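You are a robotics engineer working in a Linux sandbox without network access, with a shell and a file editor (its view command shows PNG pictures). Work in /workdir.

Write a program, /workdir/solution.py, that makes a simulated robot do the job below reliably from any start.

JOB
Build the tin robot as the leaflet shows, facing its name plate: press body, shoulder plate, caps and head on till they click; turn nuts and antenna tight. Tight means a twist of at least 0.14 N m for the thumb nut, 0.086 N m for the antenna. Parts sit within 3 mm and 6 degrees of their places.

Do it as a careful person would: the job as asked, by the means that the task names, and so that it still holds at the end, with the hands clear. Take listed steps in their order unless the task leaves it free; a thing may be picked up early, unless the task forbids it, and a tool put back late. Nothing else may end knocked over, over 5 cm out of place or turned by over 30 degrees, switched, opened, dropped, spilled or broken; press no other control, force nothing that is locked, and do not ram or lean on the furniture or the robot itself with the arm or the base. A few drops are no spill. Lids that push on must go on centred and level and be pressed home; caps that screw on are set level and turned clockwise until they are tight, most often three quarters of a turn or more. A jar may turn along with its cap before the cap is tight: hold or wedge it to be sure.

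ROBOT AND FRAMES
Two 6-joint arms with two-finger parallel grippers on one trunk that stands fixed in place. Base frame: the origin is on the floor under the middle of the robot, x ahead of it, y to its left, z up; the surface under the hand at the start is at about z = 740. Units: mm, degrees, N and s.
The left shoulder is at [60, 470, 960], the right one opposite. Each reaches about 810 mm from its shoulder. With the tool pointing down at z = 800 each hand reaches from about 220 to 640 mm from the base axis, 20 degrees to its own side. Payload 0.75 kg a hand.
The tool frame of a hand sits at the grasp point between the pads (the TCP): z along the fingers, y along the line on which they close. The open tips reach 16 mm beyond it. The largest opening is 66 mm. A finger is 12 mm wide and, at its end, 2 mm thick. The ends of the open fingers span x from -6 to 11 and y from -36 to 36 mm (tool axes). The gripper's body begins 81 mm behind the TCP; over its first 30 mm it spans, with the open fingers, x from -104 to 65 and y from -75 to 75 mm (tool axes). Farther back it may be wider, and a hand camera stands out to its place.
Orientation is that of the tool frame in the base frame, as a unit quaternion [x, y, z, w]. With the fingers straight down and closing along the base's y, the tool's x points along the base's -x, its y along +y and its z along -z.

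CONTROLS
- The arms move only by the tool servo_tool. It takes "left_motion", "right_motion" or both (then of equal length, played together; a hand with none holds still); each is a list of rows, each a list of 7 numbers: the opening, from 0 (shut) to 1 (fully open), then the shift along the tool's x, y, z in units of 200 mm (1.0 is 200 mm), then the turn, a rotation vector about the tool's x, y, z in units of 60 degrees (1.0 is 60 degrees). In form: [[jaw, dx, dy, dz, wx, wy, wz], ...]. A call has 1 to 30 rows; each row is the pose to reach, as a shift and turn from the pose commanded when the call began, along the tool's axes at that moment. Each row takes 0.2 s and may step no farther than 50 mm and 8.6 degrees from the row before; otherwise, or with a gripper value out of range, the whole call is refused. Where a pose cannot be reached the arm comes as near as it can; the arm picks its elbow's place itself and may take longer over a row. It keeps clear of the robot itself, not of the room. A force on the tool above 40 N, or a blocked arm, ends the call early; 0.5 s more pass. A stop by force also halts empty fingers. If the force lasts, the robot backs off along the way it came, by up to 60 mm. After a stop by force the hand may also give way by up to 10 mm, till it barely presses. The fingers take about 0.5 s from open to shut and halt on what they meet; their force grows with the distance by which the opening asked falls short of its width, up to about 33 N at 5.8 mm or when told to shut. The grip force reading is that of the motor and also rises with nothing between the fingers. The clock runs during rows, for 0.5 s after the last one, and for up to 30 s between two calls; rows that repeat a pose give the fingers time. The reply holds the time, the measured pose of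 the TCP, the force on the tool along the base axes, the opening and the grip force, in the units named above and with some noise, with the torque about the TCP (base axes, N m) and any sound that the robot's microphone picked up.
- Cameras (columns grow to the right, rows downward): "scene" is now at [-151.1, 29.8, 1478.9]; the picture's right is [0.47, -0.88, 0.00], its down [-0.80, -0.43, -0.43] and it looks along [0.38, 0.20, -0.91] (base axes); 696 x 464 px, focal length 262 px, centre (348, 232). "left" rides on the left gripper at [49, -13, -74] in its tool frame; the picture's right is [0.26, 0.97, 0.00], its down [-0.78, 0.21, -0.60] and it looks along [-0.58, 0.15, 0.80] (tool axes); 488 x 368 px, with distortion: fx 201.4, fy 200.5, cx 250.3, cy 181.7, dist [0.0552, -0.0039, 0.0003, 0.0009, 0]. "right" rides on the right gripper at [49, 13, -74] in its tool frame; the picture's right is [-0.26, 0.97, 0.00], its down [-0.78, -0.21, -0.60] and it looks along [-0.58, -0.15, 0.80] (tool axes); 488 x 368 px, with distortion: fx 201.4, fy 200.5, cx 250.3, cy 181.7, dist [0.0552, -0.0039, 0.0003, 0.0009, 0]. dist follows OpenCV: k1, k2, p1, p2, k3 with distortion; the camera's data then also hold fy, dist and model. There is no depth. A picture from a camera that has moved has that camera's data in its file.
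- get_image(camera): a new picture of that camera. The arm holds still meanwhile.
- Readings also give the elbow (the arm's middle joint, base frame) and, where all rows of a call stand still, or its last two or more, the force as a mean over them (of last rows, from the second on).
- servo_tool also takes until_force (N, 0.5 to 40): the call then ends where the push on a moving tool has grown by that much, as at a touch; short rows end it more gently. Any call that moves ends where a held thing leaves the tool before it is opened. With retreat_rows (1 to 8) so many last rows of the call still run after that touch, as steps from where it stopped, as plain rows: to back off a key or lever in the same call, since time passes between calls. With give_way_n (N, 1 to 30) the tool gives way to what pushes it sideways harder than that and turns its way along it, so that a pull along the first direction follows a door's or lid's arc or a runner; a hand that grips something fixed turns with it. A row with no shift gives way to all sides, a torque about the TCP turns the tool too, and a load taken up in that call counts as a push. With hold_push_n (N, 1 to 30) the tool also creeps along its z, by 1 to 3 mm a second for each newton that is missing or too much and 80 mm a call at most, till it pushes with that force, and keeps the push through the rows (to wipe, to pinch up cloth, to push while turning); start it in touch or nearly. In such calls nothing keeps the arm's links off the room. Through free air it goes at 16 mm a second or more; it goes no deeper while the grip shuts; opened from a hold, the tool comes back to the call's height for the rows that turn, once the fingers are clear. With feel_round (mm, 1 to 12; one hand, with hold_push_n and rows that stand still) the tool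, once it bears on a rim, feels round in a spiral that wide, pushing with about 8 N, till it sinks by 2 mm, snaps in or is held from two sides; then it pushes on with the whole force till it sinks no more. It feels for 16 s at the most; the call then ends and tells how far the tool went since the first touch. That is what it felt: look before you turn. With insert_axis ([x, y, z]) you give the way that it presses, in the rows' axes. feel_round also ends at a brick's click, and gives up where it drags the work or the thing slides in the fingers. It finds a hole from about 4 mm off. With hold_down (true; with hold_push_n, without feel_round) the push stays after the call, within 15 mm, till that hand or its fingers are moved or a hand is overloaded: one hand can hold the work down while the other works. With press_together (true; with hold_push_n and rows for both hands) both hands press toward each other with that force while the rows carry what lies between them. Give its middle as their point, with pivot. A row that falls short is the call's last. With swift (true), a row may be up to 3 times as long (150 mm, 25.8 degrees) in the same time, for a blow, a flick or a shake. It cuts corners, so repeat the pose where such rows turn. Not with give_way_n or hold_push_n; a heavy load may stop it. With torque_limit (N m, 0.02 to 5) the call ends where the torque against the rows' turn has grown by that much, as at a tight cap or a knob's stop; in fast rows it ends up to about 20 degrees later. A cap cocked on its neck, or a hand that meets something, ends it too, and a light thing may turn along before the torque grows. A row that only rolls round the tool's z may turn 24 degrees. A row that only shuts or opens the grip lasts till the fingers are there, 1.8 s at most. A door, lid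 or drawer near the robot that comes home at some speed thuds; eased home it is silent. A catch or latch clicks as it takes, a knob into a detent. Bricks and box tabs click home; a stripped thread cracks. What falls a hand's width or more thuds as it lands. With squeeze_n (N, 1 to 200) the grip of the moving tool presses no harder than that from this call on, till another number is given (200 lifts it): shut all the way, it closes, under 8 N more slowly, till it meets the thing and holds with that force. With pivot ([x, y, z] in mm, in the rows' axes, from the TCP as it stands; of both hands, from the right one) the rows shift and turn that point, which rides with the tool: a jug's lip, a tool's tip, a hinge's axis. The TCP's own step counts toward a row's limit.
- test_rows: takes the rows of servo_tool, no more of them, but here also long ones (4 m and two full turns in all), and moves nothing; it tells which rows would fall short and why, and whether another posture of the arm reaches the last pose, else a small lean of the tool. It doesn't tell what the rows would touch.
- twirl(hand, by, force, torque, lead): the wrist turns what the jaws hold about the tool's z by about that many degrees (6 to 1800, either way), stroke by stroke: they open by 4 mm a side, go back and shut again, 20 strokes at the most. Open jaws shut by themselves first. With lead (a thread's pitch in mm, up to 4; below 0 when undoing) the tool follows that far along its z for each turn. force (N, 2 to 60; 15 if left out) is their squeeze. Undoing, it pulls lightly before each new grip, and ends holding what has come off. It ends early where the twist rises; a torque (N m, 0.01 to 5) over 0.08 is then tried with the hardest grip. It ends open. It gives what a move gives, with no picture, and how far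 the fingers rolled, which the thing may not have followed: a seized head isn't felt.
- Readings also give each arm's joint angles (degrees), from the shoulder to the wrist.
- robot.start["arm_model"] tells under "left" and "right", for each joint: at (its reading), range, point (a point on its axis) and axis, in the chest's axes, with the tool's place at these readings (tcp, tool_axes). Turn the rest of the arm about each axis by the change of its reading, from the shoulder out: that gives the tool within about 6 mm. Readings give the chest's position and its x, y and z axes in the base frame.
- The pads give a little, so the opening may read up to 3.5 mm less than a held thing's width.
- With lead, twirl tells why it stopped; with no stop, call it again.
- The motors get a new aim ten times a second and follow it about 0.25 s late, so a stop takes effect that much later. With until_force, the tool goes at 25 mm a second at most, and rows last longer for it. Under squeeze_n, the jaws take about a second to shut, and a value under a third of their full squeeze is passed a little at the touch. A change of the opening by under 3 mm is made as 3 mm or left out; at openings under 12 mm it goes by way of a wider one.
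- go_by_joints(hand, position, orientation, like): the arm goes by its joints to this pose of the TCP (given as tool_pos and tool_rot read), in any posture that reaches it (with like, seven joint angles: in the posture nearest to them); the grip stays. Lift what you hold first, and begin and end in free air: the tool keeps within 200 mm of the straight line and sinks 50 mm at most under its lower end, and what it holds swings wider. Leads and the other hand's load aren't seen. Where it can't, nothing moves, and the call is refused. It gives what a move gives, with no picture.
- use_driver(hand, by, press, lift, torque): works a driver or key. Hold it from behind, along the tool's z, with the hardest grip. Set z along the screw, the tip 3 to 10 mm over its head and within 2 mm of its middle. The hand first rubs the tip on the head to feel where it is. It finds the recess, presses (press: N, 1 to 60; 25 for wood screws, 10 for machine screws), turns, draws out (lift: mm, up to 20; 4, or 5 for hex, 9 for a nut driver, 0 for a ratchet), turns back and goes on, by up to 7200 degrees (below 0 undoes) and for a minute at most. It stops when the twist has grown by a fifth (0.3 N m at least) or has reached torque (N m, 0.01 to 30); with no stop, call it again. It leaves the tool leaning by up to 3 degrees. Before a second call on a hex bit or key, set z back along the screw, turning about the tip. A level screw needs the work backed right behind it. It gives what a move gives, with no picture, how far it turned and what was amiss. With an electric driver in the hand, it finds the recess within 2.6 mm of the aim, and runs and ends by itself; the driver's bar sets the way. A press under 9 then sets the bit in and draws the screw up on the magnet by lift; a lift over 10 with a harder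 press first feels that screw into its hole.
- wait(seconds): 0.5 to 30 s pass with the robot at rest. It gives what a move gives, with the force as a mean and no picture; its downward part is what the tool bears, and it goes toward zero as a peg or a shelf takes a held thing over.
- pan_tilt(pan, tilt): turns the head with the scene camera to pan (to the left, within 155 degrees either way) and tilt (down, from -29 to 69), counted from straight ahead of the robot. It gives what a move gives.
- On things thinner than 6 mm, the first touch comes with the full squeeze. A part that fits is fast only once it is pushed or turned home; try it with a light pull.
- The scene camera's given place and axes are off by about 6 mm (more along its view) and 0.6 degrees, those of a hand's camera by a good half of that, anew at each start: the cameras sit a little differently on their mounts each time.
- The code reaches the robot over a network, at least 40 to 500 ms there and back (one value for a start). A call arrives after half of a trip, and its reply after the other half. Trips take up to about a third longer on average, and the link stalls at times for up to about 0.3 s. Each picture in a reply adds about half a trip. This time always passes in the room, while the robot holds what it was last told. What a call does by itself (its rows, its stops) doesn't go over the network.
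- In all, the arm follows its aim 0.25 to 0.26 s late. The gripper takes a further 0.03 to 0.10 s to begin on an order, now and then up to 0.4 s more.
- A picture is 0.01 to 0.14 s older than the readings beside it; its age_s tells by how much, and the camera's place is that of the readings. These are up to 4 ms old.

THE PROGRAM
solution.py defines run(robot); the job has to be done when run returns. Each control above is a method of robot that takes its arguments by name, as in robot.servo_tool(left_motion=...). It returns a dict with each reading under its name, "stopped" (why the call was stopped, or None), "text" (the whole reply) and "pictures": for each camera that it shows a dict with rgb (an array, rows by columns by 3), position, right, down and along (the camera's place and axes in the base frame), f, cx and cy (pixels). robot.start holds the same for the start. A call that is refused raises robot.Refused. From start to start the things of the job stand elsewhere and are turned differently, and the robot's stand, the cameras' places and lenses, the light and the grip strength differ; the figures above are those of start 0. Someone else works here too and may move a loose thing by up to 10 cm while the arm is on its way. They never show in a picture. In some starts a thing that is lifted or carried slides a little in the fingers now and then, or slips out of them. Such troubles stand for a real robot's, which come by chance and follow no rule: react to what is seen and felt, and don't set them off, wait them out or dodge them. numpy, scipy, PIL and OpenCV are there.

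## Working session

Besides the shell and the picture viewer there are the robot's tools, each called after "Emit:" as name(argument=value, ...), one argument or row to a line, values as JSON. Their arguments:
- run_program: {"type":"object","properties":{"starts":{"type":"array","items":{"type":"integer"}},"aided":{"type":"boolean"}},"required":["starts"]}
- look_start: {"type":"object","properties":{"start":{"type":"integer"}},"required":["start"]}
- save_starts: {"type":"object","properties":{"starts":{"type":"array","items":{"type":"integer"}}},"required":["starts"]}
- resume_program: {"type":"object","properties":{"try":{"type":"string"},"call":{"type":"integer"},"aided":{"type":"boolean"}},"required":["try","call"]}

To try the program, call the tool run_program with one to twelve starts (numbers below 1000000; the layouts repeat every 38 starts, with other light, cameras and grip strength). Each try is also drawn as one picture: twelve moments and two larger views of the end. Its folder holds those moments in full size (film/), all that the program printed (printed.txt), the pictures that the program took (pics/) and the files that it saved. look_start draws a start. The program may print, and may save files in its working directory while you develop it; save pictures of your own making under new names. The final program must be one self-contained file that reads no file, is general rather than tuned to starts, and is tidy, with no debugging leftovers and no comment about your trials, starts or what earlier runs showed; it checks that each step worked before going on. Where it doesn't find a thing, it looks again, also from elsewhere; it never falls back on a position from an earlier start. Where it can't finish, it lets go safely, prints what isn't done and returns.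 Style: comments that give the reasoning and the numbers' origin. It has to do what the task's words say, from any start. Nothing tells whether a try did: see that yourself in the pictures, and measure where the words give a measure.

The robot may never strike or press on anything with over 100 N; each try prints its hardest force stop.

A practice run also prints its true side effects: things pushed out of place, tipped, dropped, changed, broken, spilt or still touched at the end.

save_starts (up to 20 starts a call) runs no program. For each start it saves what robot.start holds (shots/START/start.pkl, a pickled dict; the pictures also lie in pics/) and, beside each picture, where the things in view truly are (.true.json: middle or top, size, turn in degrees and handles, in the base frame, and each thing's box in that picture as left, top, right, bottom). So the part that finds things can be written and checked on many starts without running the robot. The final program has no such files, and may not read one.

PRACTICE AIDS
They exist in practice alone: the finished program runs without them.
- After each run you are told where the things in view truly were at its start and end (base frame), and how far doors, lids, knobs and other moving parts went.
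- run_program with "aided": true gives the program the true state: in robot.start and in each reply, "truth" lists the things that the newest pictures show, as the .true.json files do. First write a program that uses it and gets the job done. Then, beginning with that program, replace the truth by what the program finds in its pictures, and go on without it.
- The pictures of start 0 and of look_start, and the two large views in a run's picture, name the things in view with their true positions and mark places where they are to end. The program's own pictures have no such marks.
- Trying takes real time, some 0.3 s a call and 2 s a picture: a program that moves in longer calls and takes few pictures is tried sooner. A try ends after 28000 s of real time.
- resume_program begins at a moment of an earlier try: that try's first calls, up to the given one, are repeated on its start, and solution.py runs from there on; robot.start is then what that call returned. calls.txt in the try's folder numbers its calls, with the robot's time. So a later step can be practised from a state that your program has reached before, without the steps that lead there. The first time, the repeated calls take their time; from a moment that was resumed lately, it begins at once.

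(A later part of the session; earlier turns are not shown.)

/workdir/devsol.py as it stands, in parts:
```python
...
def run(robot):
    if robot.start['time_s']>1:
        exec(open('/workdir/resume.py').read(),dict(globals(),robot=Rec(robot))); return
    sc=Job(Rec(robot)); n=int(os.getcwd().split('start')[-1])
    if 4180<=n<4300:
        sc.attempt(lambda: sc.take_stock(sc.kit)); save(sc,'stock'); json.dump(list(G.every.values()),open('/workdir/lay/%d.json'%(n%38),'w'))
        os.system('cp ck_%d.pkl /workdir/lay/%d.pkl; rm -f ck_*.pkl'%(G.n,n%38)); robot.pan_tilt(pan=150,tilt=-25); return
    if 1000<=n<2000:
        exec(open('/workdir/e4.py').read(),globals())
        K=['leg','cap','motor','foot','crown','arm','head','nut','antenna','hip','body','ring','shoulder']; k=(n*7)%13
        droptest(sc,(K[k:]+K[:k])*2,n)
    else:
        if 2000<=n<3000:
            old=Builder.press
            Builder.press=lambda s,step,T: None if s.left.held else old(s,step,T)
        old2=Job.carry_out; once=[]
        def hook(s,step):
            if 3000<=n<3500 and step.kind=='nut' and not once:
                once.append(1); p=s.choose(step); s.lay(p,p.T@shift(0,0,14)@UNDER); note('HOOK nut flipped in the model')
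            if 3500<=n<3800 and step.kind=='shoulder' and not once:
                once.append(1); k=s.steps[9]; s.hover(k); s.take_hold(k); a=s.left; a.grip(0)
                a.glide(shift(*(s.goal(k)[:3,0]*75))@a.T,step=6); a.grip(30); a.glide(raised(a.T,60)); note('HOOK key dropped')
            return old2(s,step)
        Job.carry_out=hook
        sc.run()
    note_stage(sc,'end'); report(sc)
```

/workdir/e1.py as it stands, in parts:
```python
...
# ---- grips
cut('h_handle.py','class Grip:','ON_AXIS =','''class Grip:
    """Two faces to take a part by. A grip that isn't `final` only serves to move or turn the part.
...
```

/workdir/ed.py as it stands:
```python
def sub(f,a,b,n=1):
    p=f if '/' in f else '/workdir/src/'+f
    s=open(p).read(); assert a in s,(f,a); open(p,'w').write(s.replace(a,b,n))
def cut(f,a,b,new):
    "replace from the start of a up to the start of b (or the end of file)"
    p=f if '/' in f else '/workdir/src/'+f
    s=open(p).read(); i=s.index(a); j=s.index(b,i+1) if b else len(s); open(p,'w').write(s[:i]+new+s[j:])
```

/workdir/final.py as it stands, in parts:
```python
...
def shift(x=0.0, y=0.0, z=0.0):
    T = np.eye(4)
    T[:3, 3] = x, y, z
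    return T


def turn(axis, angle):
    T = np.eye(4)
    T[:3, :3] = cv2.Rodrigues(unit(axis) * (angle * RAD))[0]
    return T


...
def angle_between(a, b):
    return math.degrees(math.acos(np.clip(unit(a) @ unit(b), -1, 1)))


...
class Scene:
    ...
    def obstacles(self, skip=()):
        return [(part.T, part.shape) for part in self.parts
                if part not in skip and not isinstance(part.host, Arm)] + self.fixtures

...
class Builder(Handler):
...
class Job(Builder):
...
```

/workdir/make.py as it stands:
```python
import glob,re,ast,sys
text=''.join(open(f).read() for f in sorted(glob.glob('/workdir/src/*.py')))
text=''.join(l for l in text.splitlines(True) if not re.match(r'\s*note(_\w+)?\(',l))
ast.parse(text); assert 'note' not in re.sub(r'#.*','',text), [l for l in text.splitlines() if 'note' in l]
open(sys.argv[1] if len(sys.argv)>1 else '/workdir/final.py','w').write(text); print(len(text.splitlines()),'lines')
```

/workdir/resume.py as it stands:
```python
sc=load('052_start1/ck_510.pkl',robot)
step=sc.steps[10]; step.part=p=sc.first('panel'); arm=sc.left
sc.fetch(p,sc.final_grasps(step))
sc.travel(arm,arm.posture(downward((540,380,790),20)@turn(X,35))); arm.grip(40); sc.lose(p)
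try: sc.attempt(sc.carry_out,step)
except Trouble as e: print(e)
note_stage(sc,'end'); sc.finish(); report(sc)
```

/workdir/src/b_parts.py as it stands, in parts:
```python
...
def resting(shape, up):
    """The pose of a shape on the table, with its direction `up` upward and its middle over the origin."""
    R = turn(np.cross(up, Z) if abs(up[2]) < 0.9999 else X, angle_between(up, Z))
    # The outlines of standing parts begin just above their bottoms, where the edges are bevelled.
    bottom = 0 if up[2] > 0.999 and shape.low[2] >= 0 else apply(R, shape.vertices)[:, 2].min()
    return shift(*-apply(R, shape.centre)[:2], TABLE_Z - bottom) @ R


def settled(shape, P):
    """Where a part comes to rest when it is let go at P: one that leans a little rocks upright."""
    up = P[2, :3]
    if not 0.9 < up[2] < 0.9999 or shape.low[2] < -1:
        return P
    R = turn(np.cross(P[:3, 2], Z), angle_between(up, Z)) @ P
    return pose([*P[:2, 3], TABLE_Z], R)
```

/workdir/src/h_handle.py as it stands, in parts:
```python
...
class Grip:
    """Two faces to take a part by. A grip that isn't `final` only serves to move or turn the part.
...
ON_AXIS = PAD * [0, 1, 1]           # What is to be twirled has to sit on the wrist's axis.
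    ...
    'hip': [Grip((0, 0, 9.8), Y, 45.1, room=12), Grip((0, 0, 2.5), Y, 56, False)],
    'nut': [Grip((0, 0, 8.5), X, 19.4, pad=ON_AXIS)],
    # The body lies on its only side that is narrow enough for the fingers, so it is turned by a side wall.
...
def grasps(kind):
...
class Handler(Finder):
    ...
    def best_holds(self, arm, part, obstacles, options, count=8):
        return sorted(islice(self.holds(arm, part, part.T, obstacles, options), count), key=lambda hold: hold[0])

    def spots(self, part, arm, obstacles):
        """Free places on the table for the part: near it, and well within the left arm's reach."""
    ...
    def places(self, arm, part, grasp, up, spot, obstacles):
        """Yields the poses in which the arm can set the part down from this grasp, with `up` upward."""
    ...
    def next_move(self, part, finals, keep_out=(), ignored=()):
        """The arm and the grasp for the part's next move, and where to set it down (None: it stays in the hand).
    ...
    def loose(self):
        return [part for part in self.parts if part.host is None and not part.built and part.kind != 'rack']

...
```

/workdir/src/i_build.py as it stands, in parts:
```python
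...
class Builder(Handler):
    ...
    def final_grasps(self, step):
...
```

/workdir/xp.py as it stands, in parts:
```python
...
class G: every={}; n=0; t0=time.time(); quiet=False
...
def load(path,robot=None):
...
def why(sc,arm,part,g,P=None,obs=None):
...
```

```bash
cd /workdir; sed -n 356,364p runs/068_start3018/out.txt | cut -c1-200; ls runs/068_start3018/ck_31*; cat > t.py <<'E'
from xp import *
G.quiet=True
sc=load('068_start3018/ck_314.pkl')
step=sc.steps[5]
for p in [p for p in sc.loose() if p.kind=='nut']:
    sc.lay(p,p.T@shift(0,0,14)@UNDER); f=sc.final_grasps(step)
    for k in range(5):
        t=time.time(); m=sc.next_move(p,f)
        print(p.centre,p.T[2,:3].round(2),m and (m[0].side,m[1].spin,m[1].tilt,m[2] is not None and m[2][2,:3].round(2)),round(time.time()-t,1))
        if not m or m[2] is None: break
        sc.lay(p,settled(p.shape,m[2]))
print(sorted({g.tilt for g in grasps('nut')}))
E
python t.py
```

```text
313 CHECKPOINT done hip real 760
313    truth [[0.1, 5.0, 77.5, 0.0, 0.0, 180.0]]
314 HOOK nut flipped in the model
315 shove left [468.92 539.71 746.8 ] [ 25.98 -15.     0.  ] [[  0.   472.03]
 [ -0.   537.91]
 [ -1.   762.2 ]]
318 CHECKPOINT TROUBLE no hand can get at the nut real 818
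322     fit l stand 0.81/103 foot 0.80/108 foot 0.75/39 leg 0.64/15 leg 0.00/0 hip 0.78/195 jump 1.4
326 move nut left [0.  0.  8.5] 30 0 0 [560.42 313.68 747.2 ] False
runs/068_start3018/ck_313.pkl
runs/068_start3018/ck_318.pklTraceback (most recent call last):
  File "/workdir/t.py", line 3, in <module>
    sc=load('068_start3018/ck_314.pkl')
  File "/workdir/xp.py", line 82, in load
    u=_U(open('/workdir/runs/'+path,'rb')); u.robot=robot; G.n,obj=u.load()
         ~~~~^^^^^^^^^^^^^^^^^^^^^^^^^^^^
FileNotFoundError: [Errno 2] No such file or directory: '/workdir/runs/068_start3018/ck_314.pkl'
```

```bash
cd /workdir; sed -i 's/ck_314/ck_313/' t.py; python t.py
```

```text
[560.42 313.68 746.8 ] [ 0. -0. -1.] None 14.0
[468.92 539.71 746.8 ] [ 0. -0. -1.] None 14.2
[-170, -160, -150, -140, -130, -120, -110, -100, -90, -80, -70, -60, -55, -50, -45, -40, -30, -20, -10, 0, 10, 20, 30, 40, 45, 50, 55, 60, 70, 80, 90, 100, 110, 120, 130, 140, 150, 160, 170, 180]
```

```bash
cd /workdir; cat > t.py <<'E'
from xp import *
G.quiet=True
sc=load('068_start3018/ck_313.pkl')
step=sc.steps[5]
p=[p for p in sc.loose() if p.kind=='nut'][0]
sc.lay(p,p.T@shift(0,0,14)@UNDER); f=sc.final_grasps(step)
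opts=[g for g in grasps('nut') if 0.5<g.H[2,2]<0.65]
print(len(opts),{g.tilt for g in opts})
obs=sc.obstacles([p])
H=sc.best_holds(sc.left,p,obs,opts); print([(round(c),g.spin,g.tilt) for c,g in H])
for g in opts[::7]: print(g.spin,g.tilt,why(sc,sc.left,p,g))
for c,g in H[:2]:
    way=-g.H[:3,2]; up=turn(np.cross(Z,way),angle_between(way,Z)-40)[:3,2]; print(up.round(2))
    sp=sc.spots(p,sc.left,obs)[0]
    print(len(list(sc.places(sc.left,p,g,up,sp,obs))))
    for yaw in range(0,360,60): print(why(sc,sc.left,p,g,shift(*sp)@turn(Z,yaw)@resting(p.shape,up)))
E
python t.py
```

```text
48 {130, -130}
[]
0 -130 ik
45 130 low 0.6 self 11.2 body -5.6 fix 25.4 tab 10.5
105 -130 low 3.1 self 11.2 stand -4.4 hip 2.7 panel 2.9 fix 30.0 tab -11.9
150 130 ik
210 -130 low 3.1 self 11.2 body -4.5 fix 30.0 tab -11.9
255 130 low 0.6 self 11.2 key -12.5 panel -12.3 rack -14.5 fix 30.0 tab 10.5
315 -130 ik
```

```bash
cd /workdir; python - <<'E'
from ed import *
sub('h_handle.py',"'nut': [Grip((0, 0, 8.5), X, 19.4, pad=ON_AXIS)],","'nut': [Grip((0, 0, 8.5), X, 19.4, pad=ON_AXIS), Grip((0, 0, 5.5), X, 19.4, False)],")
E
cat > t.py <<'E'
from xp import *
G.quiet=True
sc=load('068_start3018/ck_313.pkl')
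step=sc.steps[5]
for p in [p for p in sc.loose() if p.kind=='nut']:
    sc.lay(p,p.T@shift(0,0,14)@UNDER); f=sc.final_grasps(step)
    for k in range(5):
        t=time.time(); m=sc.next_move(p,f)
        print(p.centre,p.T[2,:3].round(2),m and (m[0].side,m[1].spin,m[1].tilt,m[2] is not None and m[2][2,:3].round(2)),round(time.time()-t,1))
        if not m or m[2] is None: break
        sc.lay(p,settled(p.shape,m[2]))
E
python t.py
```

```text
[560.42 313.68 746.8 ] [ 0. -0. -1.] ('left', 60, 130, array([ 0.87, -0.5 ,  0.  ])) 0.2
[560.   330.   749.64] [ 0.87 -0.5   0.  ] ('left', 60, 50, array([ 0.15, -0.09,  0.98])) 0.1
[560.   328.75 747.2 ] [-0.  0.  1.] ('left', 135, 0, False) 0.0
[468.92 539.71 746.8 ] [ 0. -0. -1.] ('left', 0, 130, array([ 0., -1.,  0.])) 0.4
[440.   570.   749.64] [ 0. -1.  0.] ('left', 0, 90, array([ 0., -1.,  0.])) 0.2
[440.   570.   749.64] [ 0. -1.  0.] ('left', 0, 50, array([ 0.  , -0.17,  0.98])) 0.1
[440.43 571.17 747.2 ] [0. 0. 1.] ('left', 300, 0, False) 0.0
```

```bash
cd /workdir; python make.py && cp final.py solution.py && python -c "import solution" && python -m pyflakes solution.py 2>&1 | head; wc solution.py; sed -n 1,40p solution.py
```

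```text
3090 lines
python3.13: No module named pyflakes
  3090  21019 165174 solution.py
import math
from contextlib import suppress
from functools import cache, cached_property
from itertools import islice, product

import cv2
import numpy as np
from scipy import ndimage
from scipy.spatial import ConvexHull
from scipy.spatial.distance import cdist
from scipy.spatial.transform import Rotation

# ---------------------------------------------------------------------------
# Poses: 4 x 4 matrices in mm; angles in degrees unless a name says otherwise.
# ---------------------------------------------------------------------------

X, Y, Z = np.eye(3)
RAD = math.pi / 180


def unit(v):
    return np.asarray(v, float) / (np.linalg.norm(v) + 1e-12)


def wrap(angle):
    return (angle + 180) % 360 - 180


def shift(x=0.0, y=0.0, z=0.0):
    T = np.eye(4)
    T[:3, 3] = x, y, z
    return T


def turn(axis, angle):
    T = np.eye(4)
    T[:3, :3] = cv2.Rodrigues(unit(axis) * (angle * RAD))[0]
    return T
```

Emit:
run_program(
  starts=[116,117],
)

```text
start 116: the program ran to its end; ended at 1851 s after 1081 calls; force stops 0; side effects: none; picture: runs/069_start116/film.png
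truly, at the start (base frame, mm): robot stand middle [475.0, 29.0, 790.0], turned -95.0 degrees; robot foot middle [522.0, 264.0, 748.0], turned -156.0 degrees; robot leg middle [671.0, 47.0, 763.0], turned -9.0 degrees; robot foot middle [592.0, 347.0, 748.0], turned -48.0 degrees; robot leg middle [516.0, 180.0, 763.0], turned -92.0 degrees; hip plate middle [430.0, 351.0, 745.0], turned -161.0 degrees; spring motor middle [699.0, 303.0, 757.0], turned 168.0 degrees; chest panel middle [605.0, 250.0, 761.0], turned -82.0 degrees; winding key middle [615.0, 177.0, 763.0], turned -82.0 degrees; robot arm middle [568.0, -372.0, 748.0], turned 58.0 degrees; robot arm middle [396.0, -356.0, 748.0], turned -167.0 degrees; neck ring middle [363.0, 76.0, 745.0], turned -170.0 degrees; crown disc middle [485.0, -180.0, 745.0], turned -145.0 degrees; thumb nut middle [333.0, 11.0, 747.0], turned -154.0 degrees; robot body middle [599.0, 529.0, 768.0], turned 73.0 degrees; shoulder plate middle [361.0, -194.0, 758.0], turned 26.0 degrees
truly, at the end (base frame, mm): robot stand middle [371.0, 218.0, 790.0], turned -66.0 degrees; robot foot middle [357.0, 235.0, 764.0], turned -66.0 degrees; robot leg middle [385.0, 200.0, 795.0], turned 31.0 degrees; robot foot middle [375.0, 195.0, 764.0], turned -66.0 degrees; robot leg middle [368.0, 240.0, 795.0], turned -162.0 degrees; hip plate middle [376.0, 220.0, 823.0], turned 114.0 degrees; chest panel middle [357.0, 212.0, 869.0], turned -67.0 degrees; winding key middle [394.0, 188.0, 869.0], turned -68.0 degrees; robot arm middle [366.0, 160.0, 909.0], turned -67.0 degrees; robot arm middle [325.0, 253.0, 909.0], turned -67.0 degrees; neck ring middle [376.0, 220.0, 906.0], turned 166.0 degrees; crown disc middle [377.0,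 221.0, 955.0], turned -168.0 degrees; robot body middle [376.0, 220.0, 859.0], turned -67.0 degrees; shoulder plate middle [376.0, 220.0, 907.0], turned 114.0 degrees; shoulder cap middle [356.0, 267.0, 925.0], turned 38.0 degrees; shoulder cap middle [397.0, 174.0, 925.0], turned -70.0 degrees
Trouble: the left arm was stopped: stopped in row 4 (left hand): the held thing left the tool; the commanded pose is now the measured one.
Trouble: the shoulder is not where it was.
Trouble: the right arm was stopped: stopped in row 4 (right hand): the held thing left the tool; the commanded pose is now the measured one.
Trouble: the right arm was stopped: stopped in row 1 (right hand): the held thing left the tool; the commanded pose is now the measured one.
The robot is built.

start 117: the program ran to its end; ended at 1673 s after 970 calls; force stops 0; side effects: none; picture: runs/069_start117/film.png
truly, at the start (base frame, mm): robot stand middle [559.0, 45.0, 790.0], turned -39.0 degrees; robot foot middle [455.0, -97.0, 748.0], turned 44.0 degrees; robot leg middle [441.0, 78.0, 763.0], turned 130.0 degrees; robot foot middle [338.0, 103.0, 748.0], turned 16.0 degrees; robot leg middle [421.0, 24.0, 763.0], turned 74.0 degrees; hip plate middle [340.0, 282.0, 745.0], turned 147.0 degrees; spring motor middle [444.0, 322.0, 757.0], turned 92.0 degrees; chest panel middle [596.0, 330.0, 761.0], turned -71.0 degrees; winding key middle [620.0, 260.0, 763.0], turned -71.0 degrees; robot arm middle [432.0, -406.0, 748.0], turned 162.0 degrees; robot arm middle [354.0, -269.0, 748.0], turned 71.0 degrees; neck ring middle [615.0, -71.0, 745.0], turned 76.0 degrees; crown disc middle [593.0, -230.0, 745.0], turned -167.0 degrees; thumb nut middle [478.0,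 447.0, 747.0], turned 61.0 degrees; thumb nut middle [485.0, 395.0, 747.0], turned 124.0 degrees; robot body middle [470.0, 216.0, 768.0], turned -51.0 degrees
truly, at the end (base frame, mm): robot stand middle [403.0, 225.0, 790.0], turned -35.0 degrees; robot foot middle [418.0, 208.0, 764.0], turned -35.0 degrees; robot leg middle [389.0, 243.0, 795.0], turned 93.0 degrees; robot foot middle [382.0, 233.0, 764.0], turned -35.0 degrees; robot leg middle [425.0, 217.0, 795.0], turned 19.0 degrees; hip plate middle [407.0, 230.0, 823.0], turned 145.0 degrees; chest panel middle [395.0, 212.0, 869.0], turned -35.0 degrees; winding key middle [439.0, 212.0, 869.0], turned -34.0 degrees; robot arm middle [430.0, 173.0, 909.0], turned -35.0 degrees; robot arm middle [346.0, 231.0, 909.0], turned -35.0 degrees; neck ring middle [407.0, 229.0, 906.0], turned 55.0 degrees; crown disc middle [407.0, 230.0, 955.0], turned -167.0 degrees; robot body middle [407.0, 230.0, 859.0], turned -35.0 degrees; shoulder plate middle [407.0, 230.0, 907.0], turned -35.0 degrees; shoulder cap middle [449.0, 200.0, 925.0], turned -129.0 degrees; shoulder cap middle [365.0, 259.0, 925.0], turned -106.0 degrees
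The robot is built.
```

View /workdir/runs/069_start116/film.png

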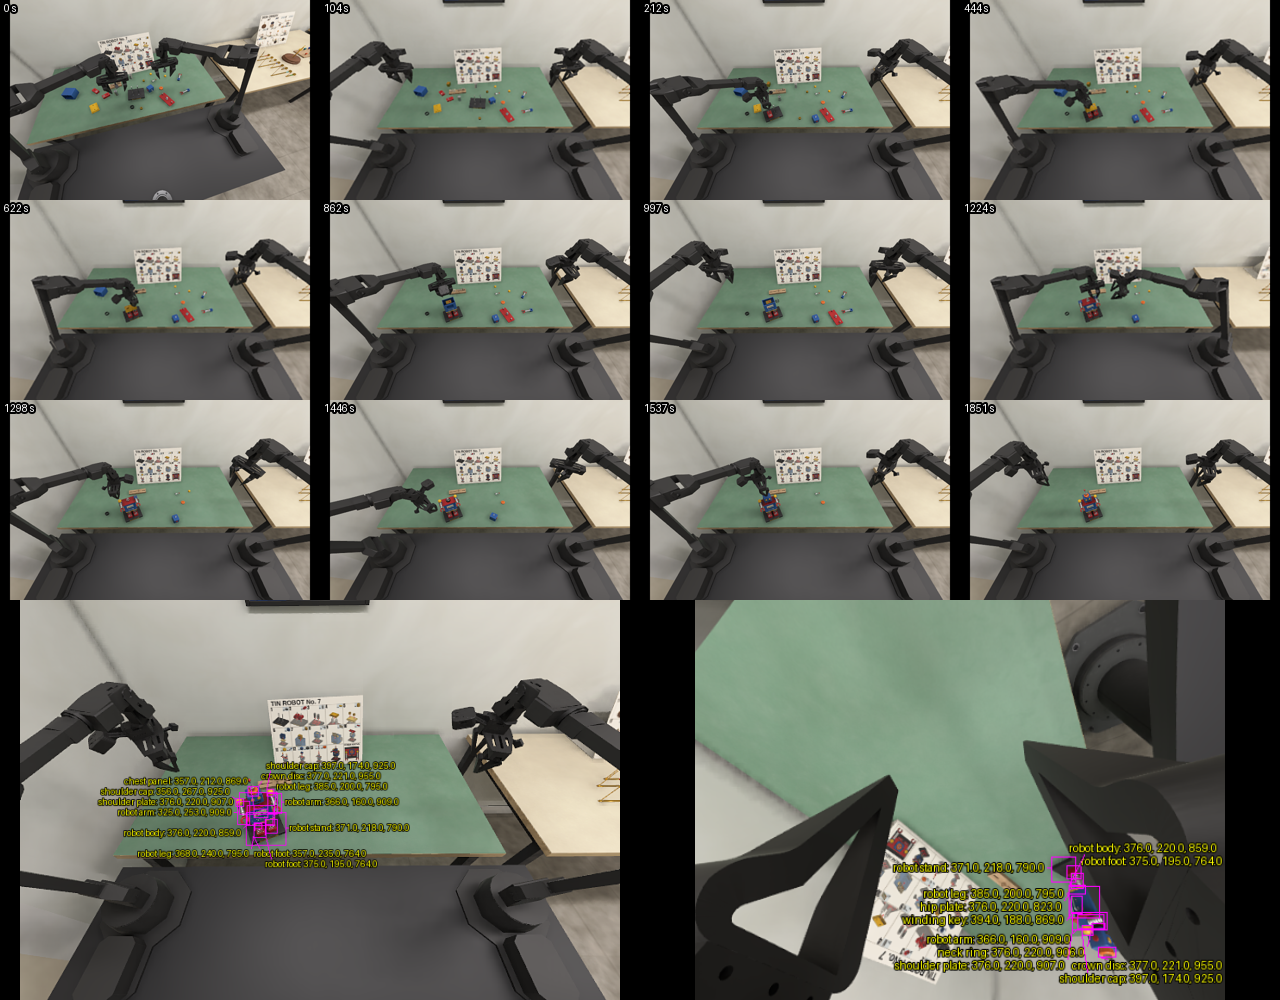

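```bash
cd /workdir; ls runs/069_start116 runs/069_start116/film; ls runs/069_start116/pics | wc -l; cat runs/069_start116/printed.txt; tail -5 runs/069_start116/calls.txt
```

```text
runs/069_start116:
calls.txt
film
film.png
pics
printed.txt
solution.py

runs/069_start116/film:
00_0s.png
01_104s.png
02_212s.png
03_444s.png
04_622s.png
05_862s.png
06_997s.png
07_1224s.png
08_1298s.png
09_1446s.png
10_1537s.png
11_1851s.png
704
Trouble: the left arm was stopped: stopped in row 4 (left hand): the held thing left the tool; the commanded pose is now the measured one.
Trouble: the shoulder is not where it was.
Trouble: the right arm was stopped: stopped in row 4 (right hand): the held thing left the tool; the commanded pose is now the measured one.
Trouble: the right arm was stopped: stopped in row 1 (right hand): the held thing left the tool; the commanded pose is now the measured one.
The robot is built.
1077 1835.0 s servo_tool
1078 1835.0 s get_image
1079 1839.4 s servo_tool
1080 1840.1 s servo_tool
1081 1850.5 s servo_tool
```

```bash
cd /workdir; cp final.py fallback1.py; python - <<'E'
from ed import *
sub('/workdir/devsol.py',"        old2=Job.carry_out;","""        if 5000<=n<6000:
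            old=Builder.press
            Builder.press=lambda s,step,T: None if step.pushes<3 and step in (s.steps[7],s.steps[14],s.steps[17]) else old(s,step,T)
        old2=Job.carry_out;""")
E
cp devsol.py solution.py; python -c "import solution; print(3010%38, 5025%38)"; cat sm.sh
```

```text
8 9
#!/bin/bash
# summary of a batch
for d in /workdir/runs/$1_start*; do echo "== $(basename $d) $(grep -c 'CHECKPOINT done' $d/out.txt) steps; scrubs $(grep -c ' scrub 0.50' $d/out.txt) moves $(grep -c ' move ' $d/out.txt) real $(grep 'CHECKPOINT end' $d/out.txt | awk '{print $NF}')"
grep -h "TROUBLE\|EXCEPTION\| gone \|too wide\|nudged\|hunch\|shadowed\|REFUSED\|thud\|crack" $d/out.txt | sed 's/  */ /g; s/ real [0-9]*//; s/CHECKPOINT //' | cut -c1-130 | head -${2:-12}; grep -h "could not\|not clearly\|Giving" $d/printed.txt | cut -c1-100; [ -f $d/final.json ] && python /workdir/fin.py 2.3 $d | cut -c1-300; done
```

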